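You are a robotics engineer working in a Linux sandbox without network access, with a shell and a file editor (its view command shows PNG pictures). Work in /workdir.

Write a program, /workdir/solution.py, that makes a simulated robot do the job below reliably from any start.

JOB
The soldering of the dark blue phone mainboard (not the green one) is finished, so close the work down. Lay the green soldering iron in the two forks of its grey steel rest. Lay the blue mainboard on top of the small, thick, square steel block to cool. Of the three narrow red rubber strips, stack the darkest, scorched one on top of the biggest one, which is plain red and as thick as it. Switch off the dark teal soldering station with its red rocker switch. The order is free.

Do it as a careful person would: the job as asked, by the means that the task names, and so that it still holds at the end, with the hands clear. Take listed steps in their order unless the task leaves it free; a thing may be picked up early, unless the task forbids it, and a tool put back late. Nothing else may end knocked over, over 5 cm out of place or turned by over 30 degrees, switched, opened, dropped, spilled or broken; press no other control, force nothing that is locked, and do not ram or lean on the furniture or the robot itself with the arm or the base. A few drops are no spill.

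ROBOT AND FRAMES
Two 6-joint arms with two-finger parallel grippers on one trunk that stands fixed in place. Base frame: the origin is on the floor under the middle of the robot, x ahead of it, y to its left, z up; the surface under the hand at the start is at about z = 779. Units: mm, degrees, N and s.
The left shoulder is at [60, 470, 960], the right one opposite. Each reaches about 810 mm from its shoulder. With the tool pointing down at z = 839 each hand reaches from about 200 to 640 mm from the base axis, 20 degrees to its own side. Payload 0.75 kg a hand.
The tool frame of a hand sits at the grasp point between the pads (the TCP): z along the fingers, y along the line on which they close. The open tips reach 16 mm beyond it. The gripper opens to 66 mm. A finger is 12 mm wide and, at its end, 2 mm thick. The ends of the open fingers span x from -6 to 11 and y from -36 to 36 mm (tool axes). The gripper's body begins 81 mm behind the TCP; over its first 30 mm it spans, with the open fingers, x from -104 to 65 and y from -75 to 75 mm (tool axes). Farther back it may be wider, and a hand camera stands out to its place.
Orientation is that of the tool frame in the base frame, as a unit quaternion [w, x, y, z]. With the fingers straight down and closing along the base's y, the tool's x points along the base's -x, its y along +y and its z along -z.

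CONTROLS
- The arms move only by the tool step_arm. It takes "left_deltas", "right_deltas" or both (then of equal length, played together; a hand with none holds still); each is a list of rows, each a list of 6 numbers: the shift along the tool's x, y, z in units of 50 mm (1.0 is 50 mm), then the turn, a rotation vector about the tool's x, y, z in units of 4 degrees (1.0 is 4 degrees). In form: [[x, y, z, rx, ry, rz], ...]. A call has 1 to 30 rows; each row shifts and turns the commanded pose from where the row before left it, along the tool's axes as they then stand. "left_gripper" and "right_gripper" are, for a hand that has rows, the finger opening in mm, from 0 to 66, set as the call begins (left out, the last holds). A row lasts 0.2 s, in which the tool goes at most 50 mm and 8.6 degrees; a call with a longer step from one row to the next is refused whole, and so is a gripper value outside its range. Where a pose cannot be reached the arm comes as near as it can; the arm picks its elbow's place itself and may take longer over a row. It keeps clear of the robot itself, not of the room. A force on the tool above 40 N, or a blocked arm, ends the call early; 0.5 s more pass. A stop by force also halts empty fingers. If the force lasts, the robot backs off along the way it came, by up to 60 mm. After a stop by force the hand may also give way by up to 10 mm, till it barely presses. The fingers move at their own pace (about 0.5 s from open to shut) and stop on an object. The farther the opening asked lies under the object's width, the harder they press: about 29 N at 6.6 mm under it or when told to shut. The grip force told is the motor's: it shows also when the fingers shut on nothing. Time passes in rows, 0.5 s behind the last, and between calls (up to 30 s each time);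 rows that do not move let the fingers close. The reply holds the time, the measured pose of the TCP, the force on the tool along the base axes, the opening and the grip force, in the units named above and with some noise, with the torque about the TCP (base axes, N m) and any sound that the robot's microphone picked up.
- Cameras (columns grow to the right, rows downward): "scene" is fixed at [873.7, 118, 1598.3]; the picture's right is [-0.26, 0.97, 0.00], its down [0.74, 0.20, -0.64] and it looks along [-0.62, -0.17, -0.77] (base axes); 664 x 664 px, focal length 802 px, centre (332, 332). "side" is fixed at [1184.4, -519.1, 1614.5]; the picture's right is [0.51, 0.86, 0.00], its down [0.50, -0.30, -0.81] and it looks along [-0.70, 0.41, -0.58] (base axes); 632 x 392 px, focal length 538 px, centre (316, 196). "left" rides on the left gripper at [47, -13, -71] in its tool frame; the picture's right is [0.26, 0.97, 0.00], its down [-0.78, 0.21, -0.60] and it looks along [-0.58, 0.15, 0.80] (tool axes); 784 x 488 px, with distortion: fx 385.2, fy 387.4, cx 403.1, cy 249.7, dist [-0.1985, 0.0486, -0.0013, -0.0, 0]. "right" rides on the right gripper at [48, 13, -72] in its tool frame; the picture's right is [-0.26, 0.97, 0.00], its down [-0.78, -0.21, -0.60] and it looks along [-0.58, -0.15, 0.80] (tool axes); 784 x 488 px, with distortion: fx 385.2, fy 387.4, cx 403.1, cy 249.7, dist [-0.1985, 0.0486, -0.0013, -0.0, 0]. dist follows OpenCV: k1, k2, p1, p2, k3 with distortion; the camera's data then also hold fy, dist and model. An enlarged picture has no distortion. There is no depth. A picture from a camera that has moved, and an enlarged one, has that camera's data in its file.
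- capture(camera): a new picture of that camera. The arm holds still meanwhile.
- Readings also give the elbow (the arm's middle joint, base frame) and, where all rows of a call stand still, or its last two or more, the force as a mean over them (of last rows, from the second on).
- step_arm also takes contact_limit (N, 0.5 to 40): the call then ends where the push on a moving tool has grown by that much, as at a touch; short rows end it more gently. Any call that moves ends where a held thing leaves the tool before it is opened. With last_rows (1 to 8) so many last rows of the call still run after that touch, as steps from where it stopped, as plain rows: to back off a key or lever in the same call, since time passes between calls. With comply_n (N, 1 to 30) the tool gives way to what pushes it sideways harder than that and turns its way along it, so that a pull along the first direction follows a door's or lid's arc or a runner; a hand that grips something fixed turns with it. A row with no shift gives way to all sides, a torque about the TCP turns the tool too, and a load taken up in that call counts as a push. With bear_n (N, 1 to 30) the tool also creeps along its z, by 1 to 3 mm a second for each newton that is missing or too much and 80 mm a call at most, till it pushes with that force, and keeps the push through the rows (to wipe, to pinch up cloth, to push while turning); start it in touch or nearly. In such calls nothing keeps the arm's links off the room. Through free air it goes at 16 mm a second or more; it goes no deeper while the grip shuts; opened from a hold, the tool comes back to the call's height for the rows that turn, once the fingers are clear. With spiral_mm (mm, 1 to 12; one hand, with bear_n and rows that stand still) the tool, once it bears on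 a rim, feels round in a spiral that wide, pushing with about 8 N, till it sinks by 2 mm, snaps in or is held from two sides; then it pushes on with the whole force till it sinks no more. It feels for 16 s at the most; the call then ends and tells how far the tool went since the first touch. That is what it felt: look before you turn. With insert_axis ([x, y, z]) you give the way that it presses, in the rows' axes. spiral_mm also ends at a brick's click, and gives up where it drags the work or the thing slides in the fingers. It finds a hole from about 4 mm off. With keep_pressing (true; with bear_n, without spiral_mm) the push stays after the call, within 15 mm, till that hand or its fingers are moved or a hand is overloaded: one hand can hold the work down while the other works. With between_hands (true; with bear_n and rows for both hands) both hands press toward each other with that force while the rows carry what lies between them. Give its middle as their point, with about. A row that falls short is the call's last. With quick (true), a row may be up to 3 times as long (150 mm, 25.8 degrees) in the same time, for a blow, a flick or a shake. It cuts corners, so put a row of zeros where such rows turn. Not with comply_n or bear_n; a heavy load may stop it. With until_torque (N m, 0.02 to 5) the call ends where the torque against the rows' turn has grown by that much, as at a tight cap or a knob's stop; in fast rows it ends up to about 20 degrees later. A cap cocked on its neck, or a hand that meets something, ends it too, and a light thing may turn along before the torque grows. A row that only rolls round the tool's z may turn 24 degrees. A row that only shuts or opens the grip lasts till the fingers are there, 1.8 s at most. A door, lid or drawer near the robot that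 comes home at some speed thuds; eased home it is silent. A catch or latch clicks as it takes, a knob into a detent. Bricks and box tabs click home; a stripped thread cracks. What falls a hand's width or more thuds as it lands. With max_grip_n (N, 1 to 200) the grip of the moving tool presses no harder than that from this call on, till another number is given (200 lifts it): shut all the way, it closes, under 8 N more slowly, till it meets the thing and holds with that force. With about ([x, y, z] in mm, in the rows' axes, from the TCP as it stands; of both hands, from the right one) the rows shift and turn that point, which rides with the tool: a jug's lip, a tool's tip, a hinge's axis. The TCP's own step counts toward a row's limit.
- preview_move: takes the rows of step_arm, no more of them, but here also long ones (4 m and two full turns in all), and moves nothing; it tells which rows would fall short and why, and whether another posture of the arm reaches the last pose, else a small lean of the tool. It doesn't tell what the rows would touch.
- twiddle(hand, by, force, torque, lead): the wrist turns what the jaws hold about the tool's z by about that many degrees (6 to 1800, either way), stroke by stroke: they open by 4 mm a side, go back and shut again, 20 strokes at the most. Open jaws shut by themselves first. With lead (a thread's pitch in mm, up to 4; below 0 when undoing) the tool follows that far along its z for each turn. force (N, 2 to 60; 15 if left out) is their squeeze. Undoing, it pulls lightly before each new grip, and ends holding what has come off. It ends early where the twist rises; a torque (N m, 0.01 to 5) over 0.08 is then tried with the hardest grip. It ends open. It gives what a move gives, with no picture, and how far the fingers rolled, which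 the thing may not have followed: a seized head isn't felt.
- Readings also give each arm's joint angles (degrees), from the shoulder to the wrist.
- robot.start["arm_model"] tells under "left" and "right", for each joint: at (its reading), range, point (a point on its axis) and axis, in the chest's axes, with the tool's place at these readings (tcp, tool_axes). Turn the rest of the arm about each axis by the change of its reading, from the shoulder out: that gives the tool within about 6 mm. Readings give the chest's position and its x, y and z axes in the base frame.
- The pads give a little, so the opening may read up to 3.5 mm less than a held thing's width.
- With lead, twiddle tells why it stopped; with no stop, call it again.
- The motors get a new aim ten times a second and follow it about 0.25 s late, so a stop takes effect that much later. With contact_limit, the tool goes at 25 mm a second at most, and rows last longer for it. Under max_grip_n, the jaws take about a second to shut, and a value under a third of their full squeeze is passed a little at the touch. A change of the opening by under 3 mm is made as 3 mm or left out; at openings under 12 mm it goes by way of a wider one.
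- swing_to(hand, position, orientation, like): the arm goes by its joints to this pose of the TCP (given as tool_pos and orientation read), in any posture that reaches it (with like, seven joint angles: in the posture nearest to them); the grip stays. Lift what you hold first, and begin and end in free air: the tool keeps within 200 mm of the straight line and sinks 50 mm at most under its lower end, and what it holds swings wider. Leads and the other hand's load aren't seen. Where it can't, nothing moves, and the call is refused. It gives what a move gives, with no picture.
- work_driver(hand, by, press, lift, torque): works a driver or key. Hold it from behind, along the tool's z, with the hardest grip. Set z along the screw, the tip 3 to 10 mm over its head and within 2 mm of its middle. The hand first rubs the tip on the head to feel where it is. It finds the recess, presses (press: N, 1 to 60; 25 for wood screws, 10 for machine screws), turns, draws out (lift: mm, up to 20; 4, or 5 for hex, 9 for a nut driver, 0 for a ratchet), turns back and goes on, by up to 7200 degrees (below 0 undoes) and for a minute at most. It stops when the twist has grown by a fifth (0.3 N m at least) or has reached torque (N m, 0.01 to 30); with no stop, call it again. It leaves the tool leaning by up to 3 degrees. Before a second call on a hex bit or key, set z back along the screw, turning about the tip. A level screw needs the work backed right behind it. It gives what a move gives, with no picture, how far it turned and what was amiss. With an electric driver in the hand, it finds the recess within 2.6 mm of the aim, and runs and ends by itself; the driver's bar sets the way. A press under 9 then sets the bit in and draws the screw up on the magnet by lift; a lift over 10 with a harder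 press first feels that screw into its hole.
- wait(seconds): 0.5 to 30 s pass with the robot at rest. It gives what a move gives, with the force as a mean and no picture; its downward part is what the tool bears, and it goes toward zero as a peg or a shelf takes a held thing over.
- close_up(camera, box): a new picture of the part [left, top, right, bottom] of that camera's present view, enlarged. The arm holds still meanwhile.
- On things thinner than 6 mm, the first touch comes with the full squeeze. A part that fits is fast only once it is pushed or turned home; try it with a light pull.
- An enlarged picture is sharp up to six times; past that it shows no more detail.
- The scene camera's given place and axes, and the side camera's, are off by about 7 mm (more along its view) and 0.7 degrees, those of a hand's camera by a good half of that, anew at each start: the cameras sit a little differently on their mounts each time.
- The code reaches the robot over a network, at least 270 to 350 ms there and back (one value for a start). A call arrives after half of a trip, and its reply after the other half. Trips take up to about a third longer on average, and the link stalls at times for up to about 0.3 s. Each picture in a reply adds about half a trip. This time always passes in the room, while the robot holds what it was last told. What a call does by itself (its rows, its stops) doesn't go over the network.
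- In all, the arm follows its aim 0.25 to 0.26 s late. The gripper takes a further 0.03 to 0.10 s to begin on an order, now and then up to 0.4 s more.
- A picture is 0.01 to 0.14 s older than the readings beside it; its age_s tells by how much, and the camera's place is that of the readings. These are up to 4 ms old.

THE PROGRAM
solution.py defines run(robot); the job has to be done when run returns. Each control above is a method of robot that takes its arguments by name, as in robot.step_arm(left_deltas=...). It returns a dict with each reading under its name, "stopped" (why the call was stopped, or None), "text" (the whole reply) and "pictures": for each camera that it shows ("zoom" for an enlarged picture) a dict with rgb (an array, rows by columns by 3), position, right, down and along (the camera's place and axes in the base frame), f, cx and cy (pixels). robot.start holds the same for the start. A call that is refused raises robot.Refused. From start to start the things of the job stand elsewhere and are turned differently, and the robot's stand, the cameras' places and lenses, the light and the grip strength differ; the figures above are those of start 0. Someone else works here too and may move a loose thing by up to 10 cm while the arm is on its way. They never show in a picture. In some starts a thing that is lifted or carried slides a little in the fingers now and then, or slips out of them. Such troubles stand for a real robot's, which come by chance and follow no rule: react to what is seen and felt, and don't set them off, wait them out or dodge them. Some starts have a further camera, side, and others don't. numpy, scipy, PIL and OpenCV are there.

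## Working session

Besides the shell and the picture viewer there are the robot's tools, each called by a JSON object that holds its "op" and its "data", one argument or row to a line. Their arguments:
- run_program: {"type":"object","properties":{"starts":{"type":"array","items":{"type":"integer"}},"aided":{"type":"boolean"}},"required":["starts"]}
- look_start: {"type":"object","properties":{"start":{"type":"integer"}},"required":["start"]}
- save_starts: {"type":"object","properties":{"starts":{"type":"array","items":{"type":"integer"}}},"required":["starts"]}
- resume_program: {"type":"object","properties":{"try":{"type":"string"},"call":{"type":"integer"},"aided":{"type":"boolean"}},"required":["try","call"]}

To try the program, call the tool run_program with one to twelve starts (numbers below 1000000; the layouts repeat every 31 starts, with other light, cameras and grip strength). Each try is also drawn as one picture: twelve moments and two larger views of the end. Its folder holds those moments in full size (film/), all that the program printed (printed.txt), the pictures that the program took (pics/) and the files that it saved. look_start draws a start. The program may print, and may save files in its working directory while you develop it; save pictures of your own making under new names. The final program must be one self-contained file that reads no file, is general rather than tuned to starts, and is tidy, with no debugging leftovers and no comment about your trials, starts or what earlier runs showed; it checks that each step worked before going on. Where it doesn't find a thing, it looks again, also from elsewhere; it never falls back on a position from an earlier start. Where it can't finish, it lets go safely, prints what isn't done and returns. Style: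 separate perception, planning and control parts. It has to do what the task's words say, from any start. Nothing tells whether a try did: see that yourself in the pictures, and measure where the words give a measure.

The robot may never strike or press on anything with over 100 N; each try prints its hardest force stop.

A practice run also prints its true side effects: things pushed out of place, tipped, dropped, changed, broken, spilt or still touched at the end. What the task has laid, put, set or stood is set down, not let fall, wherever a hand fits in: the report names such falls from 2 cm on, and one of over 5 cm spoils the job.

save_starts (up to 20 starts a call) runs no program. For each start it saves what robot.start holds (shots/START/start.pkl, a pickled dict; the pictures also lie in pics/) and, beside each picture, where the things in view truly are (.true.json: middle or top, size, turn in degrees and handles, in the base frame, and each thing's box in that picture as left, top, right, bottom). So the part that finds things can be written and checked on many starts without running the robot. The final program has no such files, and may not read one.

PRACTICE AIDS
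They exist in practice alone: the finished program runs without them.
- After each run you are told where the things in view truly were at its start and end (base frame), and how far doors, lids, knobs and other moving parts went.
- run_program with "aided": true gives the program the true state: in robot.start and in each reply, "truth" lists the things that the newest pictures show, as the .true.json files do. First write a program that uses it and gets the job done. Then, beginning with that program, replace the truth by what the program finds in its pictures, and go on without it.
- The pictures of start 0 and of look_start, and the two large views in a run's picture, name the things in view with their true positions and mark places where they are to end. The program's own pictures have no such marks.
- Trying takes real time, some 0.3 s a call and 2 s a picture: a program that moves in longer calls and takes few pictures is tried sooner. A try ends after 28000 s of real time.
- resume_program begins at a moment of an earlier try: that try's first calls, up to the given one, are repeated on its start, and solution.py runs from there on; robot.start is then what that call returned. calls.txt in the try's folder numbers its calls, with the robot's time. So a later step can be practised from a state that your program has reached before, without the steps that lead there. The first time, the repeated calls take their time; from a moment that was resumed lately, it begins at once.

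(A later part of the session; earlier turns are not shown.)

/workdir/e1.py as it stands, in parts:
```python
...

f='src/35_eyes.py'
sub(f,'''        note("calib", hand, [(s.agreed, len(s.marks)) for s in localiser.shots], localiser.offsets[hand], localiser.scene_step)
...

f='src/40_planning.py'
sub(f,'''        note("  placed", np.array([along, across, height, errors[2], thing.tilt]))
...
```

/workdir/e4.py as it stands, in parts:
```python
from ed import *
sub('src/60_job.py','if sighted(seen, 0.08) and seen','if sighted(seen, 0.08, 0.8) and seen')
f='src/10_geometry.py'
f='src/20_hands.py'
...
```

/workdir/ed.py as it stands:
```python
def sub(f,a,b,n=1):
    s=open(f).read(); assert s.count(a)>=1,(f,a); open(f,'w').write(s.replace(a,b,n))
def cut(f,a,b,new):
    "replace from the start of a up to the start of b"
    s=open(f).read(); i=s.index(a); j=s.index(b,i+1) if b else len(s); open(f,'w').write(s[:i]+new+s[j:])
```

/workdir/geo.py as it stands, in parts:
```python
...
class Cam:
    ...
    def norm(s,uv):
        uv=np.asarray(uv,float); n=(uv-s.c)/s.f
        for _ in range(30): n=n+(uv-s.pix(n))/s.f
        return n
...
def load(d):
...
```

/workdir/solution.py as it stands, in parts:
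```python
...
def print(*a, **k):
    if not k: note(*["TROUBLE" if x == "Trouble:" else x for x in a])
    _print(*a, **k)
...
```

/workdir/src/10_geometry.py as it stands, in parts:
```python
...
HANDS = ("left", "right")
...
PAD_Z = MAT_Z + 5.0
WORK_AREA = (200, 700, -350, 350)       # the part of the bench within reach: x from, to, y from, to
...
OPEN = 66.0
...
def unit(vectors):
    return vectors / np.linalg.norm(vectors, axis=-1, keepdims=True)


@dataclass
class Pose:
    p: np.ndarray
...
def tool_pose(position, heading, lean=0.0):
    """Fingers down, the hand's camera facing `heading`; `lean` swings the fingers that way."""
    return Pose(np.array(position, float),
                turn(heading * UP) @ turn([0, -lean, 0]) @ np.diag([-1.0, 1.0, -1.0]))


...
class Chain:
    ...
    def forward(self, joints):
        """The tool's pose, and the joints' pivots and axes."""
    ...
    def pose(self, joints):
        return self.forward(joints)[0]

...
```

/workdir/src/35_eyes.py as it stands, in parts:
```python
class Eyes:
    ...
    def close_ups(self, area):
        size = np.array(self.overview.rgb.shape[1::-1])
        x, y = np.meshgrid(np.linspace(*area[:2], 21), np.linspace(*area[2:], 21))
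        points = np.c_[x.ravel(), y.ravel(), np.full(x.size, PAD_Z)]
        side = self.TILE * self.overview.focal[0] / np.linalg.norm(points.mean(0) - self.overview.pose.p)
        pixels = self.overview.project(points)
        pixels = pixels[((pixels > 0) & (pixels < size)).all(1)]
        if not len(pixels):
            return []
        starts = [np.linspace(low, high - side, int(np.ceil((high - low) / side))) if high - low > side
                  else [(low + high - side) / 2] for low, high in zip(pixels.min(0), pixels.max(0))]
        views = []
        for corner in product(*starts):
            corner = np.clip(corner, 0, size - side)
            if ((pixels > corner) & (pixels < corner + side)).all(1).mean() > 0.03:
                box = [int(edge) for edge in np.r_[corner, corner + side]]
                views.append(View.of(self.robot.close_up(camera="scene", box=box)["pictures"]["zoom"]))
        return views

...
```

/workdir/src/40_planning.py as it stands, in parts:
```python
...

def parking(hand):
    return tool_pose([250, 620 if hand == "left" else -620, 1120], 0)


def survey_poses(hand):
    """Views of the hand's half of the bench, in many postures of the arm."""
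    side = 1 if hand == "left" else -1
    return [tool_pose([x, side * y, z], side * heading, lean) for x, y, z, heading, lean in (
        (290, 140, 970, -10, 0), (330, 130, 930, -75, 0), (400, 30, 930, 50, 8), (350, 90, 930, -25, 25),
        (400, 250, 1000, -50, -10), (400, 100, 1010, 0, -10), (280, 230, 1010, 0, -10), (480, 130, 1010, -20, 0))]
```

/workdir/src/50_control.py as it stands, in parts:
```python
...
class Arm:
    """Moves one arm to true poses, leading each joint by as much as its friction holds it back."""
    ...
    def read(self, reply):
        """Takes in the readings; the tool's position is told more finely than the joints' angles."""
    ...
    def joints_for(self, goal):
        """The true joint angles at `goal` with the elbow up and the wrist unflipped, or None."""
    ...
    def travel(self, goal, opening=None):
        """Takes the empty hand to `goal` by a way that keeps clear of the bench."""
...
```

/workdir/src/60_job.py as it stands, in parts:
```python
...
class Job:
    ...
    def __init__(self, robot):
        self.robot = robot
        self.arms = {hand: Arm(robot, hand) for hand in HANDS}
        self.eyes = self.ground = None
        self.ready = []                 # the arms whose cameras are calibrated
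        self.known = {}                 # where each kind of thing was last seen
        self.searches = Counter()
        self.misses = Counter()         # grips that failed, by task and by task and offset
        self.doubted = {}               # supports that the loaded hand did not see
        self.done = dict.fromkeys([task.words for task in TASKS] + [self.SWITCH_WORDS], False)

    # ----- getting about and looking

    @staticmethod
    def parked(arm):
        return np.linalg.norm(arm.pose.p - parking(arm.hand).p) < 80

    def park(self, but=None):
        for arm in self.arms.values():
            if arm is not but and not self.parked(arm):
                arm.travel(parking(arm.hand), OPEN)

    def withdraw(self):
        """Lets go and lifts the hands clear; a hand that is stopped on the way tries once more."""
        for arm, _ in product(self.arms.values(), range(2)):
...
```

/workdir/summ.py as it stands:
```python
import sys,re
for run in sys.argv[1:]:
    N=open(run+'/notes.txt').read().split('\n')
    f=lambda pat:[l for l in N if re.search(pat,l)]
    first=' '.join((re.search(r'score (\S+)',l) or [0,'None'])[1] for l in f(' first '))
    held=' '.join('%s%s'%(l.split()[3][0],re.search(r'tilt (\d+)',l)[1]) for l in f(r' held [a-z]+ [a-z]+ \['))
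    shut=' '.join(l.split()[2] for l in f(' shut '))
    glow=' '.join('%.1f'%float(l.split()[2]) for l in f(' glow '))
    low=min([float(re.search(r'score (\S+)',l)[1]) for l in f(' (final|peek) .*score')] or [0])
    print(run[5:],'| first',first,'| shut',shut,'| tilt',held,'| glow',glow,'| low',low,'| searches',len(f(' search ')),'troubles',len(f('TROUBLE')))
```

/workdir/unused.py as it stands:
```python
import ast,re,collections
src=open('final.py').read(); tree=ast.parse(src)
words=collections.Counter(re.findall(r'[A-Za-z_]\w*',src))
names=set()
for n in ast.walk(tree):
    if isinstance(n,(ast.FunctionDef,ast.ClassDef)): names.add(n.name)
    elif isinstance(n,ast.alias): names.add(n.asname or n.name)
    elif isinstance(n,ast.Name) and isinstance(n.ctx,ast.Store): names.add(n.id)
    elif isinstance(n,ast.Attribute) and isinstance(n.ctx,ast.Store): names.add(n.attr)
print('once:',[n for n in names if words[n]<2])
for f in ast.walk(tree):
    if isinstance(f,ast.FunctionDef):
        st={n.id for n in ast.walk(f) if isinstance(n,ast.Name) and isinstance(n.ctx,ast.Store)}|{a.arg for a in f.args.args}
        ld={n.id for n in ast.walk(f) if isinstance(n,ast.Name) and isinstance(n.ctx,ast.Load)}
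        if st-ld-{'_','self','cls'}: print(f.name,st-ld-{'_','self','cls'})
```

View /workdir/v/m.png

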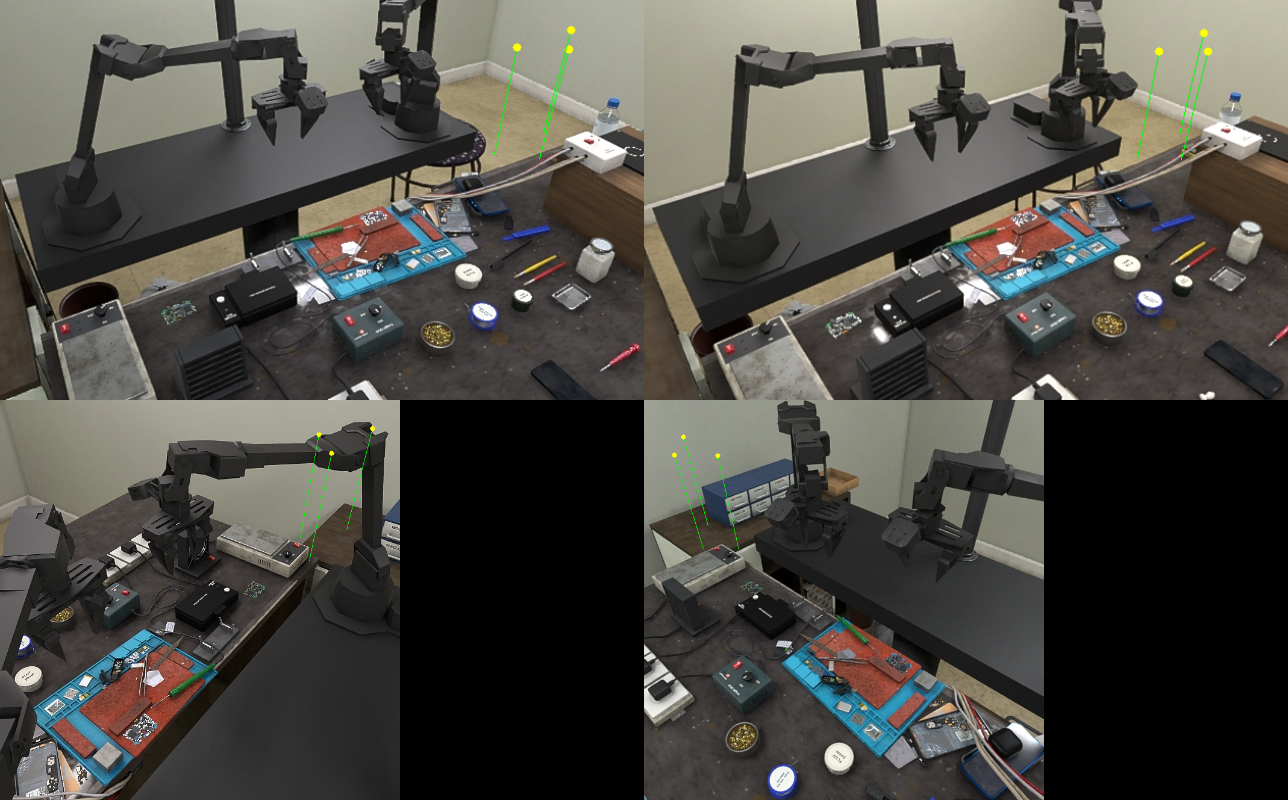

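```bash
cd /workdir && cat > e5.py <<'E'
from ed import *
cut('src/40_planning.py','def parking(hand):','def survey_poses','''def plan_parking(arm, eye):
    """A pose beside the work in which the arm hides least of it from the scene camera at `eye`."""
    side = 1 if arm.hand == "left" else -1
    rays = unit(area_points(WORK_AREA) - eye)

    def hidden(pose):
        corners = np.r_[arm.chain.forward(arm.joints_for(pose))[1], [pose.p]]
        links = np.linspace(corners[:-1], corners[1:], 8).reshape(-1, 1, 3)
        return (np.linalg.norm(np.cross(links - eye, rays), axis=2).min(0) < 80).sum()
    return min((tool_pose([x, side * y, 1120], 0) for x, y in ((250, 620), (320, 730))), key=hidden)


''')
sub('src/10_geometry.py','''@dataclass
class Pose:''','''def area_points(area):
    """Points spread evenly over a part of the bench."""
    x, y = np.meshgrid(np.linspace(*area[:2], 21), np.linspace(*area[2:], 21))
    return np.c_[x.ravel(), y.ravel(), np.full(x.size, PAD_Z)]


@dataclass
class Pose:''')
sub('src/35_eyes.py','''        x, y = np.meshgrid(np.linspace(*area[:2], 21), np.linspace(*area[2:], 21))
        points = np.c_[x.ravel(), y.ravel(), np.full(x.size, PAD_Z)]
''','''        points = area_points(area)
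''')
f='src/60_job.py'
sub(f,'''        self.eyes = self.ground = None
''','''        eye = np.array(robot.start["pictures"]["scene"]["position"])
        self.parking = {hand: plan_parking(arm, eye) for hand, arm in self.arms.items()}
        self.eyes = self.ground = None
''')
sub(f,'''    @staticmethod
    def parked(arm):
        return np.linalg.norm(arm.pose.p - parking(arm.hand).p) < 80
''','''    def parked(self, arm):
        return np.linalg.norm(arm.pose.p - self.parking[arm.hand].p) < 80
''')
sub(f,'arm.travel(parking(arm.hand), OPEN)','arm.travel(self.parking[arm.hand], OPEN)')
E
python3 e5.py; ./mk.sh; cat > t1.py <<'E'
from dev import *
exec(open('src/50_control.py').read())
class R: start=pickle.load(open('shots/0/start.pkl','rb'))
C=pickle.load(open('camspos.pkl','rb'))
for hand in HANDS:
    arm=Arm(R,hand); print(hand,[int(c[0]) for c in C if plan_parking(arm,c[1:]).p[0]>300])
E
python3 t1.py; grep -c parking solution.py
```

```text
left [1, 16, 18, 48, 58]
right []
4
```

{"op": "run_program", "data": {
  "starts": [48,63,65,69]
}}

```text
start 48: the program ran to its end; ended at 336 s after 207 calls; force stops 0; side effects: none; picture: runs/020_start48/film.png
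truly, at the start (base frame, mm): soldering iron middle [271.0, 3.0, 795.0], turned -101.0 degrees; iron rest top [297.0, -155.0, 804.0], turned -90.0 degrees; blue phone mainboard middle [274.0, 135.0, 790.0], turned -90.0 degrees; steel bench block middle [281.0, 217.0, 793.0], turned -90.0 degrees; scorched rubber block middle [311.0, 125.0, 792.0], turned -90.0 degrees; long rubber block middle [367.0, 225.0, 787.0], turned 0.0 degrees; soldering station switch middle [556.0, -118.0, 830.0], turned to 12.0 degrees (shut -12.0, open 12.0); tan supply lead middle [365.0, 378.0, 845.0]; white supply lead middle [351.0, 380.0, 844.0]; beige supply lead middle [359.0, 388.0, 840.0]; red supply lead middle [338.0, 390.0, 832.0]; loudspeaker module middle [346.0, 296.0, 785.0], turned -28.0 degrees; charging board middle [303.0, 264.0, 781.0], turned -28.0 degrees; copper heat spreader middle [338.0, 307.0, 780.0], turned -12.0 degrees; white ear tip middle [432.0, 152.0, 789.0], turned -87.0 degrees; phone back cover middle [348.0, 319.0, 784.0], turned -121.0 degrees
truly, at the end (base frame, mm): soldering iron middle [297.0, -139.0, 811.0], turned -89.0 degrees; iron rest top [297.0, -155.0, 804.0], turned -90.0 degrees; blue phone mainboard middle [281.0, 216.0, 805.0], turned -89.0 degrees; steel bench block middle [281.0, 217.0, 793.0], turned -90.0 degrees; scorched rubber block middle [366.0, 226.0, 794.0], turned 178.0 degrees; long rubber block middle [368.0, 225.0, 787.0], turned 0.0 degrees; soldering station switch middle [556.0, -118.0, 830.0], turned to -12.0 degrees (shut -12.0, open 12.0); charger switch middle [490.0, 575.0, 987.0], turned to -12.0 degrees (shut -12.0, open 12.0); lid middle [310.0, 940.0, 923.0], turned -90.0 degrees; heating plate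 switch middle [308.0, -582.0, 827.0], turned to -12.0 degrees (shut -12.0, open 12.0); heating plate dial middle [305.0, -515.0, 836.0], turned to 0.0 degrees (shut 0.0, open 240.0); sponge middle [325.0, 770.0, 792.0]; distilled water bottle middle [310.0, 940.0, 854.0], turned -90.0 degrees; screen heating plate middle [400.0, -540.0, 806.0], turned -90.0 degrees; ultrasonic cleaner middle [434.0, 910.0, 822.0], turned -90.0 degrees; gold phone middle [555.0, 670.0, 784.0], turned -87.0 degrees
truly, parts that move: soldering station switch turns from -12 (shut) to 12 (open) degrees: 12 at the start, -12 to 12 on the way, -12 at the end; charger switch turns from -12 (shut) to 12 (open) degrees: -12 at the start, -12 to -12 on the way, -12 at the end; curing box lid turns from 0 (shut) to 100 (open) degrees: -0 at the start, -0 to -0 on the way, -0 at the end; tweezers arm turns from 0 (shut) to 5 (open) degrees: -0 at the start, -0 to -0 on the way, -0 at the end; heating plate switch turns from -12 (shut) to 12 (open) degrees: -12 at the start, -12 to -12 on the way, -12 at the end; heating plate dial turns from 0 (shut) to 240 (open) degrees: 0 at the start, 0 to 0 on the way, 0 at the end; curing box button slides from 0 (shut) to 2 (open) mm: -0 at the start, -0 to -0 on the way, -0 at the end; temperature dial turns from 0 (shut) to 240 (open) degrees: 120 at the start, 120 to 120 on the way, 120 at the end
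All done.

start 63: the program ran to its end; ended at 309 s after 192 calls; force stops 0; side effects: none; picture: runs/020_start63/film.png
truly, at the start (base frame, mm): soldering iron middle [271.0, -47.0, 795.0], turned -101.0 degrees; iron rest top [297.0, -205.0, 804.0], turned -90.0 degrees; blue phone mainboard middle [274.0, 85.0, 790.0], turned -90.0 degrees; steel bench block middle [281.0, 167.0, 793.0], turned -90.0 degrees; scorched rubber block middle [311.0, 75.0, 792.0], turned -90.0 degrees; long rubber block middle [367.0, 175.0, 787.0], turned 0.0 degrees; soldering station switch middle [556.0, -168.0, 830.0], turned to 12.0 degrees (shut -12.0, open 12.0); curing box lid middle [384.0, -271.0, 815.0], turned to -0.0 degrees (shut 0.0, open 100.0); iron rest middle [297.0, -205.0, 800.0], turned 0.0 degrees; wide rubber offcut middle [340.0, -104.0, 785.0], turned 0.0 degrees; flat file middle [362.0, -102.0, 789.0], turned -83.0 degrees; red soldering pad middle [322.0, 20.0, 785.0], turned -92.0 degrees; black key flex middle [391.0, -100.0, 783.0], turned -94.0 degrees; paper warranty label middle [416.0, -174.0, 784.0], its own corners [[397.0, -162.0, 784.0], [418.0, -196.0, 782.0], [435.0, -185.0, 783.0], [414.0, -151.0, 784.0]], 100% lying open; key flex strip middle [358.0, 3.0, 788.0], turned -42.0 degrees; silicone work mat middle [364.0, 34.0, 784.0], turned -92.0 degrees
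truly, at the end (base frame, mm): soldering iron middle [294.0, -191.0, 811.0], turned -91.0 degrees; iron rest top [297.0, -205.0, 804.0], turned -90.0 degrees; blue phone mainboard middle [282.0, 167.0, 805.0], turned -90.0 degrees; steel bench block middle [281.0, 166.0, 793.0], turned -90.0 degrees; scorched rubber block middle [368.0, 177.0, 794.0], turned 179.0 degrees; long rubber block middle [368.0, 174.0, 787.0], turned 0.0 degrees; soldering station switch middle [556.0, -168.0, 830.0], turned to -12.0 degrees (shut -12.0, open 12.0); charger switch middle [490.0, 525.0, 987.0], turned to -12.0 degrees (shut -12.0, open 12.0); heating plate dial middle [305.0, -565.0, 836.0], turned to 0.0 degrees (shut 0.0, open 240.0); heating plate switch middle [307.0, -632.0, 827.0], turned to -12.0 degrees (shut -12.0, open 12.0); lid middle [310.0, 890.0, 923.0], turned -90.0 degrees; sponge middle [325.0, 720.0, 792.0]; screen heating plate middle [400.0, -590.0, 806.0], turned -90.0 degrees; distilled water bottle middle [310.0, 890.0, 854.0], turned -90.0 degrees; green antenna board middle [237.0, 436.0, 782.0], turned -60.0 degrees; cut piece of backlight plate middle [262.0, 420.0, 780.0], turned -24.0 degrees
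truly, parts that move: soldering station switch turns from -12 (shut) to 12 (open) degrees: 12 at the start, -12 to 12 on the way, -12 at the end; curing box lid turns from 0 (shut) to 100 (open) degrees: -0 at the start, -0 to -0 on the way, -0 at the end; charger switch turns from -12 (shut) to 12 (open) degrees: -12 at the start, -12 to -12 on the way, -12 at the end; heating plate dial turns from 0 (shut) to 240 (open) degrees: 0 at the start, 0 to 0 on the way, 0 at the end; heating plate switch turns from -12 (shut) to 12 (open) degrees: -12 at the start, -12 to -12 on the way, -12 at the end; tweezers arm turns from 0 (shut) to 5 (open) degrees: -0 at the start, -0 to -0 on the way, -0 at the end; curing box button slides from 0 (shut) to 2 (open) mm: -0 at the start, -0 to -0 on the way, -0 at the end; temperature dial turns from 0 (shut) to 240 (open) degrees: 120 at the start, 120 to 120 on the way, 120 at the end
All done.

start 65: the program ran to its end; ended at 318 s after 195 calls; force stops 0; side effects: none; picture: runs/020_start65/film.png
truly, at the start (base frame, mm): soldering iron middle [321.0, 3.0, 795.0], turned -101.0 degrees; iron rest top [347.0, -155.0, 804.0], turned -90.0 degrees; blue phone mainboard middle [324.0, 135.0, 790.0], turned -90.0 degrees; steel bench block middle [331.0, 217.0, 793.0], turned -90.0 degrees; scorched rubber block middle [361.0, 125.0, 792.0], turned -90.0 degrees; long rubber block middle [417.0, 225.0, 787.0], turned 0.0 degrees; soldering station switch middle [606.0, -118.0, 830.0], turned to 12.0 degrees (shut -12.0, open 12.0); red soldering pad middle [372.0, 70.0, 785.0], turned -92.0 degrees; key flex strip middle [408.0, 53.0, 788.0], turned -42.0 degrees; silicone work mat middle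 [414.0, 84.0, 784.0], turned -92.0 degrees; tin heat shield middle [392.0, 23.0, 788.0], turned -90.0 degrees; tweezers arm middle [411.0, 23.0, 793.0], turned to -0.0 degrees (shut 0.0, open 5.0); earpiece speaker middle [457.0, 106.0, 789.0], turned -66.0 degrees; curved tweezers middle [413.0, 32.0, 792.0], turned -55.0 degrees; charging board middle [353.0, 264.0, 781.0], turned -28.0 degrees; plastic pry stick middle [477.0, 93.0, 790.0], turned -28.0 degrees
truly, at the end (base frame, mm): soldering iron middle [347.0, -137.0, 811.0], turned -91.0 degrees; iron rest top [347.0, -155.0, 804.0], turned -90.0 degrees; blue phone mainboard middle [331.0, 217.0, 805.0], turned -90.0 degrees; steel bench block middle [331.0, 217.0, 793.0], turned -90.0 degrees; scorched rubber block middle [414.0, 223.0, 794.0], turned 178.0 degrees; long rubber block middle [418.0, 224.0, 787.0], turned 0.0 degrees; soldering station switch middle [606.0, -118.0, 830.0], turned to -12.0 degrees (shut -12.0, open 12.0); heating plate switch middle [358.0, -582.0, 827.0], turned to -12.0 degrees (shut -12.0, open 12.0); heating plate dial middle [355.0, -515.0, 836.0], turned to 0.0 degrees (shut 0.0, open 240.0); charger switch middle [540.0, 575.0, 987.0], turned to -12.0 degrees (shut -12.0, open 12.0); green antenna board middle [287.0, 487.0, 782.0], turned -60.0 degrees; cut piece of backlight plate middle [312.0, 470.0, 780.0], turned -24.0 degrees; sponge middle [375.0, 770.0, 792.0]; earbud case lid middle [368.0, 416.0, 823.0], turned to -0.0 degrees (shut 0.0, open 105.0); motors drawer middle [127.0, -851.0, 844.0], slid to 0.0 (shut 0.0, open 110.0); screen heating plate middle [450.0, -540.0, 806.0], turned -90.0 degrees
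truly, parts that move: soldering station switch turns from -12 (shut) to 12 (open) degrees: 12 at the start, -12 to 12 on the way, -12 at the end; tweezers arm turns from 0 (shut) to 5 (open) degrees: -0 at the start, -0 to -0 on the way, -0 at the end; charger switch turns from -12 (shut) to 12 (open) degrees: -12 at the start, -12 to -12 on the way, -12 at the end; curing box lid turns from 0 (shut) to 100 (open) degrees: -0 at the start, -0 to -0 on the way, -0 at the end; heating plate switch turns from -12 (shut) to 12 (open) degrees: -12 at the start, -12 to -12 on the way, -12 at the end; heating plate dial turns from 0 (shut) to 240 (open) degrees: 0 at the start, 0 to 0 on the way, 0 at the end; motors drawer slides from 0 (shut) to 110 (open) mm: 0 at the start, 0 to 0 on the way, 0 at the end; earbud case lid turns from 0 (shut) to 105 (open) degrees: -0 at the start, -0 to -0 on the way, -0 at the end
All done.

start 69: the program ran to its end; ended at 385 s after 239 calls; force stops 0; side effects: none; picture: runs/020_start69/film.png
truly, at the start (base frame, mm): soldering iron middle [271.0, -47.0, 795.0], turned -101.0 degrees; iron rest top [297.0, -205.0, 804.0], turned -90.0 degrees; blue phone mainboard middle [274.0, 85.0, 790.0], turned -90.0 degrees; steel bench block middle [281.0, 167.0, 793.0], turned -90.0 degrees; scorched rubber block middle [311.0, 75.0, 792.0], turned -90.0 degrees; long rubber block middle [367.0, 175.0, 787.0], turned 0.0 degrees; soldering station switch middle [556.0, -168.0, 830.0], turned to 12.0 degrees (shut -12.0, open 12.0); wide rubber offcut middle [340.0, -104.0, 785.0], turned 0.0 degrees; flat file middle [362.0, -102.0, 789.0], turned -83.0 degrees; iron rest middle [297.0, -205.0, 800.0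], turned 0.0 degrees; curing box lid middle [384.0, -271.0, 815.0], turned to -0.0 degrees (shut 0.0, open 100.0); earpiece speaker middle [407.0, 56.0, 789.0], turned -66.0 degrees; white ear tip middle [432.0, 102.0, 789.0], turned -87.0 degrees; black key flex middle [391.0, -100.0, 783.0], turned -94.0 degrees; earbud cell middle [425.0, 104.0, 785.0], turned -101.0 degrees; red soldering pad middle [322.0, 20.0, 785.0], turned -92.0 degrees
truly, at the end (base frame, mm): soldering iron middle [294.0, -183.0, 811.0], turned -90.0 degrees; iron rest top [297.0, -205.0, 804.0], turned -90.0 degrees; blue phone mainboard middle [283.0, 166.0, 805.0], turned -88.0 degrees; steel bench block middle [281.0, 166.0, 793.0], turned -90.0 degrees; scorched rubber block middle [367.0, 175.0, 794.0], turned 179.0 degrees; long rubber block middle [368.0, 174.0, 787.0], turned 0.0 degrees; soldering station switch middle [556.0, -168.0, 830.0], turned to -12.0 degrees (shut -12.0, open 12.0); charger switch middle [490.0, 525.0, 987.0], turned to -12.0 degrees (shut -12.0, open 12.0); heating plate dial middle [305.0, -565.0, 836.0], turned to 0.0 degrees (shut 0.0, open 240.0); heating plate switch middle [308.0, -632.0, 827.0], turned to -12.0 degrees (shut -12.0, open 12.0); lid middle [310.0, 890.0, 923.0], turned -90.0 degrees; sponge middle [325.0, 720.0, 792.0]; screen heating plate middle [400.0, -590.0, 806.0], turned -90.0 degrees; cut piece of backlight plate middle [262.0, 420.0, 780.0], turned -24.0 degrees; distilled water bottle middle [310.0, 890.0, 854.0], turned -90.0 degrees; earbud case lid middle [318.0, 366.0, 823.0], turned to -0.0 degrees (shut 0.0, open 105.0)
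truly, parts that move: soldering station switch turns from -12 (shut) to 12 (open) degrees: 12 at the start, -12 to 12 on the way, -12 at the end; curing box lid turns from 0 (shut) to 100 (open) degrees: -0 at the start, -0 to -0 on the way, -0 at the end; tweezers arm turns from 0 (shut) to 5 (open) degrees: -0 at the start, -0 to -0 on the way, -0 at the end; charger switch turns from -12 (shut) to 12 (open) degrees: -12 at the start, -12 to -12 on the way, -12 at the end; heating plate dial turns from 0 (shut) to 240 (open) degrees: 0 at the start, 0 to 0 on the way, 0 at the end; heating plate switch turns from -12 (shut) to 12 (open) degrees: -12 at the start, -12 to -12 on the way, -12 at the end; ultrasonic cleaner lid turns from 0 (shut) to 100 (open) degrees: -0 at the start, -0 to -0 on the way, -0 at the end; earbud case lid turns from 0 (shut) to 105 (open) degrees: -0 at the start, -0 to -0 on the way, -0 at the end
Trouble: the left arm stopped short: stopped in row 4 (left hand): the held thing left the tool; the commanded pose is now the measured one
Trouble: the blue mainboard is not where it was
All done.
```

```bash
cd /workdir && python3 summ.py runs/020* 2>/dev/null | cut -c1-175; sed -n '/shut 4/,$p' runs/020_start69/notes.txt | grep -v -E "grip Grip|under" | head -24 | cut -c1-115; echo; grep -E "calib|search|first None" runs/020_start48/notes.txt | cut -c1-60; grep -E "touch" runs/020_start48/notes.txt | cut -c1-60
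```

```text
020_start48 | first 0.60 0.91 0.69 0.63 0.83 0.48 0.41 | shut 10.6 23.1 40.6 | tilt i1 i2 i1 s3 s7 s7 m0 m1 m0 | glow  | low 0.33 | searches 0 troubles 0
020_start63 | first 0.36 0.63 0.58 0.79 0.76 0.49 0.73 | shut 10.7 23.7 40.3 | tilt i1 i2 i2 s2 s1 s1 m2 m1 m1 | glow  | low 0.42 | searches 0 troubles 0
020_start65 | first 0.55 0.92 0.63 0.64 0.79 0.56 0.74 | shut 10.6 23.7 40.5 | tilt i1 i2 i2 s2 s4 s5 m1 m1 m1 | glow  | low 0.47 | searches 0 troubles 0
020_start69 | first 0.31 0.88 0.69 0.71 0.71 0.55 0.71 | shut 10.4 23.2 40.6 40.6 | tilt i2 i2 i0 s1 s1 s2 m1 m4 m2 m3 m2 | glow  | low 0.4 | searches 2 troubles 2
165   shut 40.6 11.5
167   held blue mainboard [278.8  87.9 825. ] yaw 89 tilt 1 score 0.37 shown 0.99
169   held blue mainboard [283.6  92.3 829.6] yaw 89 tilt 4 score 0.52 shown 0.98
169   peek steel block [286.8 166.5 803. ] yaw -0 tilt 0 score 0.89 shown 0.92
170 STOP stopped in row 4 (left hand): the held thing left the tool; the commanded pose is now the measured one []
170 TROUBLE the left arm stopped short: stopped in row 4 (left hand): the held thing left the tool; the commanded p
181   search blue mainboard [286. 101. 790.] yaw 90 tilt 0 score 0.61 shown 1.00
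184   confirm steel block [287.  169.1 803. ] yaw -1 tilt 0 score 0.86 shown 1.00
186   confirm blue mainboard [284.1 101.9 790. ] yaw 90 tilt 0 score 0.63 shown 1.00
186   placed False [ -1.9 -67.3 -13. ] 90 0
188   follow blue mainboard [284.4 101.2 790. ] yaw 90 tilt 0 score 0.62 shown 1.00
190   follow blue mainboard [283.3 103.8 790. ] yaw 91 tilt 0 score 0.00 shown 1.00
190 TROUBLE the blue mainboard is not where it was
193   search blue mainboard [363.9  78.3 790. ] yaw 86 tilt 0 score 0.51 shown 0.88
195   confirm steel block [287.1 167.6 803. ] yaw -1 tilt 0 score 0.86 shown 1.00
197   confirm blue mainboard [363.7  78.1 790. ] yaw 87 tilt 0 score 0.57 shown 1.00
197   placed False [ 77.5 -88.7 -13. ] 88 0
199   follow blue mainboard [363.3  77.7 790. ] yaw 87 tilt 0 score 0.63 shown 1.00
201   follow blue mainboard [363.7  78.2 790. ] yaw 87 tilt 0 score 0.66 shown 1.00
209   touch -1.6 [ 1.6  0.1  1.6 -0.3 -0.2  0.1] 8.8
210   follow blue mainboard [363.4  77.7 788.4] yaw 87 tilt 0 score 0.58 shown 1.00
211   shut 40.6 13.3
213   held blue mainboard [361.8  79.1 821.2] yaw 88 tilt 2 score 0.46 shown 0.99
216   held blue mainboard [346.9 139.8 829.5] yaw 90 tilt 3 score 0.55 shown 0.99

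22 calib left True [(197, 208), (169, 192), (95, 112), (159,
33 calib right True [(196, 208), (171, 192), (96, 112), (163
51   touch -2.2 [ 0.7  0.1  2.2  0.1 -0.1  0.1] 9.5
57   touch None [ 0.4  0.9  1.1 -0.1  0.1  0. ] 5.8
75   touch -2.1 [-0.2  0.5  2.1  0.2 -0.1  0.3] 11.6
133   touch -2.8 [-1.   0.1  2.8 -0.1  0.1  0.3] 9.8
139   touch None [-1.   1.  -0.2  0.4  0.3 -0.1] 5.6
158   touch -1.3 [ 0.2 -1.1  1.3 -0.1  0.  -0. ] 9.1
180   touch -1.1 [-0.6  0.   1.1 -0.   0.  -0.2] 11.9
197   touch -2.0 [-0.   0.1  2.  -0.2 -0.2  0.4] 9.9
```

```bash
cd /workdir && cat src/[1-6]*.py > final.py && cp final.py solution.py && python3 -m py_compile solution.py && python3 unused.py; grep -n -i -E "trial|start [0-9]|truth|open\(|debug|todo|note\(|pickle" solution.py; awk 'length>120' solution.py | wc -l; grep -n "print(" solution.py; wc -l solution.py
```

```text
once: ['__matmul__']
edges {'eye'}
0
1642:                print("Trouble:", trouble)
1672:        print("Stopped:", trouble)
1675:    print("Not done: " + "; ".join(missing) if missing else "All done.")
1675 solution.py
```

{"op": "run_program", "data": {
  "starts": [62,66,67,68,71,72,74,94,96,100,1234,77777]
}}

```text
start 62: the program ran to its end; ended at 314 s after 194 calls; force stops 0; side effects: none; picture: runs/021_start62/film.png
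truly, at the start (base frame, mm): soldering iron middle [321.0, 3.0, 795.0], turned -101.0 degrees; iron rest top [347.0, -155.0, 804.0], turned -90.0 degrees; blue phone mainboard middle [324.0, 135.0, 790.0], turned -90.0 degrees; steel bench block middle [331.0, 217.0, 793.0], turned -90.0 degrees; scorched rubber block middle [361.0, 125.0, 792.0], turned -90.0 degrees; long rubber block middle [417.0, 225.0, 787.0], turned 0.0 degrees; soldering station switch middle [606.0, -118.0, 830.0], turned to 12.0 degrees (shut -12.0, open 12.0); iron rest middle [347.0, -155.0, 800.0], turned 0.0 degrees; curing box lid middle [434.0, -221.0, 815.0], turned to -0.0 degrees (shut 0.0, open 100.0); red soldering pad middle [372.0, 70.0, 785.0], turned -92.0 degrees; wide rubber offcut middle [390.0, -54.0, 785.0], turned 0.0 degrees; flat file middle [412.0, -52.0, 789.0], turned -83.0 degrees; key flex strip middle [408.0, 53.0, 788.0], turned -42.0 degrees; silicone work mat middle [414.0, 84.0, 784.0], turned -92.0 degrees; tin heat shield middle [392.0, 23.0, 788.0], turned -90.0 degrees; earpiece speaker middle [457.0, 106.0, 789.0], turned -66.0 degrees
truly, at the end (base frame, mm): soldering iron middle [346.0, -134.0, 811.0], turned -90.0 degrees; iron rest top [347.0, -155.0, 804.0], turned -90.0 degrees; blue phone mainboard middle [330.0, 219.0, 805.0], turned -90.0 degrees; steel bench block middle [330.0, 217.0, 793.0], turned -90.0 degrees; scorched rubber block middle [416.0, 226.0, 794.0], turned 179.0 degrees; long rubber block middle [418.0, 225.0, 787.0], turned 0.0 degrees; soldering station switch middle [606.0, -118.0, 830.0], turned to -12.0 degrees (shut -12.0, open 12.0); heating plate switch middle [358.0, -582.0, 827.0], turned to -12.0 degrees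 (shut -12.0, open 12.0); heating plate dial middle [355.0, -515.0, 836.0], turned to 0.0 degrees (shut 0.0, open 240.0); charger switch middle [540.0, 575.0, 987.0], turned to -12.0 degrees (shut -12.0, open 12.0); green antenna board middle [287.0, 487.0, 782.0], turned -60.0 degrees; cut piece of backlight plate middle [312.0, 470.0, 780.0], turned -24.0 degrees; motors drawer middle [127.0, -851.0, 844.0], slid to 0.0 (shut 0.0, open 110.0); earbud case lid middle [368.0, 416.0, 823.0], turned to -0.0 degrees (shut 0.0, open 105.0); sponge middle [375.0, 770.0, 792.0]; screen heating plate middle [450.0, -540.0, 806.0], turned -90.0 degrees
truly, parts that move: soldering station switch turns from -12 (shut) to 12 (open) degrees: 12 at the start, -12 to 12 on the way, -12 at the end; curing box lid turns from 0 (shut) to 100 (open) degrees: -0 at the start, -0 to -0 on the way, -0 at the end; curing box button slides from 0 (shut) to 2 (open) mm: -0 at the start, -0 to -0 on the way, -0 at the end; tweezers arm turns from 0 (shut) to 5 (open) degrees: -0 at the start, -0 to -0 on the way, -0 at the end; heating plate switch turns from -12 (shut) to 12 (open) degrees: -12 at the start, -12 to -12 on the way, -12 at the end; heating plate dial turns from 0 (shut) to 240 (open) degrees: 0 at the start, 0 to 0 on the way, 0 at the end; charger switch turns from -12 (shut) to 12 (open) degrees: -12 at the start, -12 to -12 on the way, -12 at the end; motors drawer slides from 0 (shut) to 110 (open) mm: 0 at the start, 0 to 0 on the way, 0 at the end
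All done.

start 66: the program ran to its end; ended at 320 s after 193 calls; force stops 0; side effects: none; picture: runs/021_start66/film.png
truly, at the start (base frame, mm): soldering iron middle [271.0, -47.0, 795.0], turned -101.0 degrees; iron rest top [297.0, -205.0, 804.0], turned -90.0 degrees; blue phone mainboard middle [274.0, 85.0, 790.0], turned -90.0 degrees; steel bench block middle [281.0, 167.0, 793.0], turned -90.0 degrees; scorched rubber block middle [311.0, 75.0, 792.0], turned -90.0 degrees; long rubber block middle [367.0, 175.0, 787.0], turned 0.0 degrees; soldering station switch middle [556.0, -168.0, 830.0], turned to 12.0 degrees (shut -12.0, open 12.0); flat file middle [362.0, -102.0, 789.0], turned -83.0 degrees; wide rubber offcut middle [340.0, -104.0, 785.0], turned 0.0 degrees; black key flex middle [391.0, -100.0, 783.0], turned -94.0 degrees; tweezers arm middle [361.0, -27.0, 793.0], turned to -0.0 degrees (shut 0.0, open 5.0); curved tweezers middle [363.0, -18.0, 792.0], turned -55.0 degrees; tin heat shield middle [342.0, -27.0, 788.0], turned -90.0 degrees; iron rest middle [297.0, -205.0, 800.0], turned 0.0 degrees; connector bracket middle [411.0, -84.0, 784.0], turned -98.0 degrees; small lithium cell middle [391.0, -31.0, 790.0], turned -140.0 degrees
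truly, at the end (base frame, mm): soldering iron middle [298.0, -185.0, 811.0], turned -91.0 degrees; iron rest top [297.0, -205.0, 804.0], turned -90.0 degrees; blue phone mainboard middle [283.0, 165.0, 805.0], turned -89.0 degrees; steel bench block middle [281.0, 167.0, 793.0], turned -90.0 degrees; scorched rubber block middle [366.0, 175.0, 794.0], turned 177.0 degrees; long rubber block middle [368.0, 175.0, 787.0], turned 0.0 degrees; soldering station switch middle [556.0, -168.0, 830.0], turned to -12.0 degrees (shut -12.0, open 12.0); heating plate dial middle [305.0, -565.0, 836.0], turned to 0.0 degrees (shut 0.0, open 240.0); heating plate switch middle [308.0, -632.0, 827.0], turned to -12.0 degrees (shut -12.0, open 12.0); sponge middle [325.0, 720.0, 792.0]; screen heating plate middle [400.0, -590.0, 806.0], turned -90.0 degrees; green antenna board middle [237.0, 437.0, 782.0], turned -60.0 degrees; distilled water bottle middle [310.0, 890.0, 854.0], turned -90.0 degrees; cut piece of backlight plate middle [262.0, 420.0, 780.0], turned -24.0 degrees; earbud case lid middle [318.0, 366.0, 823.0], turned to -0.0 degrees (shut 0.0, open 105.0); green phone mainboard middle [325.0, -430.0, 782.0], turned -82.0 degrees
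truly, parts that move: soldering station switch turns from -12 (shut) to 12 (open) degrees: 12 at the start, -12 to 12 on the way, -12 at the end; tweezers arm turns from 0 (shut) to 5 (open) degrees: -0 at the start, -0 to -0 on the way, -0 at the end; charger switch turns from -12 (shut) to 12 (open) degrees: -12 at the start, -12 to -12 on the way, -12 at the end; heating plate dial turns from 0 (shut) to 240 (open) degrees: 0 at the start, 0 to 0 on the way, 0 at the end; heating plate switch turns from -12 (shut) to 12 (open) degrees: -12 at the start, -12 to -12 on the way, -12 at the end; ultrasonic cleaner button slides from 0 (shut) to 2 (open) mm: -0 at the start, -0 to -0 on the way, -0 at the end; earbud case lid turns from 0 (shut) to 105 (open) degrees: -0 at the start, -0 to -0 on the way, -0 at the end; curing box lid turns from 0 (shut) to 100 (open) degrees: -0 at the start, -0 to -0 on the way, -0 at the end
All done.

start 67: the program ran to its end; ended at 304 s after 195 calls; force stops 0; side effects: none; picture: runs/021_start67/film.png
truly, at the start (base frame, mm): soldering iron middle [271.0, 3.0, 795.0], turned -101.0 degrees; iron rest top [297.0, -155.0, 804.0], turned -90.0 degrees; blue phone mainboard middle [274.0, 135.0, 790.0], turned -90.0 degrees; steel bench block middle [281.0, 217.0, 793.0], turned -90.0 degrees; scorched rubber block middle [311.0, 125.0, 792.0], turned -90.0 degrees; long rubber block middle [367.0, 225.0, 787.0], turned 0.0 degrees; soldering station switch middle [556.0, -118.0, 830.0], turned to 12.0 degrees (shut -12.0, open 12.0); iron rest middle [297.0, -155.0, 800.0], turned 0.0 degrees; red soldering pad middle [322.0, 70.0, 785.0], turned -92.0 degrees; wide rubber offcut middle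 [340.0, -54.0, 785.0], turned 0.0 degrees; flat file middle [362.0, -52.0, 789.0], turned -83.0 degrees; key flex strip middle [358.0, 53.0, 788.0], turned -42.0 degrees; curing box lid middle [384.0, -221.0, 815.0], turned to -0.0 degrees (shut 0.0, open 100.0); tin heat shield middle [342.0, 23.0, 788.0], turned -90.0 degrees; silicone work mat middle [364.0, 84.0, 784.0], turned -92.0 degrees; tweezers arm middle [361.0, 23.0, 793.0], turned to -0.0 degrees (shut 0.0, open 5.0)
truly, at the end (base frame, mm): soldering iron middle [297.0, -134.0, 811.0], turned -92.0 degrees; iron rest top [297.0, -155.0, 804.0], turned -90.0 degrees; blue phone mainboard middle [281.0, 216.0, 805.0], turned -90.0 degrees; steel bench block middle [281.0, 217.0, 793.0], turned -90.0 degrees; scorched rubber block middle [367.0, 225.0, 794.0], turned 178.0 degrees; long rubber block middle [368.0, 224.0, 787.0], turned 0.0 degrees; soldering station switch middle [556.0, -118.0, 830.0], turned to -12.0 degrees (shut -12.0, open 12.0); heating plate switch middle [308.0, -582.0, 827.0], turned to -12.0 degrees (shut -12.0, open 12.0); heating plate dial middle [305.0, -515.0, 836.0], turned to 0.0 degrees (shut 0.0, open 240.0); green antenna board middle [237.0, 487.0, 782.0], turned -60.0 degrees; sponge middle [325.0, 770.0, 792.0]; earbud case lid middle [318.0, 416.0, 823.0], turned to -0.0 degrees (shut 0.0, open 105.0); cut piece of backlight plate middle [262.0, 470.0, 780.0], turned -24.0 degrees; screen heating plate middle [400.0, -540.0, 806.0], turned -90.0 degrees; earbud charging case middle [318.0, 416.0, 808.0], turned -112.0 degrees; red supply lead middle [338.0, 390.0, 832.0]
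truly, parts that move: soldering station switch turns from -12 (shut) to 12 (open) degrees: 12 at the start, -12 to 12 on the way, -12 at the end; curing box lid turns from 0 (shut) to 100 (open) degrees: -0 at the start, -0 to -0 on the way, -0 at the end; tweezers arm turns from 0 (shut) to 5 (open) degrees: -0 at the start, -0 to -0 on the way, -0 at the end; heating plate switch turns from -12 (shut) to 12 (open) degrees: -12 at the start, -12 to -12 on the way, -12 at the end; heating plate dial turns from 0 (shut) to 240 (open) degrees: 0 at the start, 0 to 0 on the way, 0 at the end; earbud case lid turns from 0 (shut) to 105 (open) degrees: -0 at the start, -0 to -0 on the way, -0 at the end; curing box button slides from 0 (shut) to 2 (open) mm: -0 at the start, -0 to -0 on the way, -0 at the end; temperature dial turns from 0 (shut) to 240 (open) degrees: 120 at the start, 120 to 120 on the way, 120 at the end
All done.

start 68: the program ran to its end; ended at 372 s after 237 calls; force stops 0; side effects: none; picture: runs/021_start68/film.png
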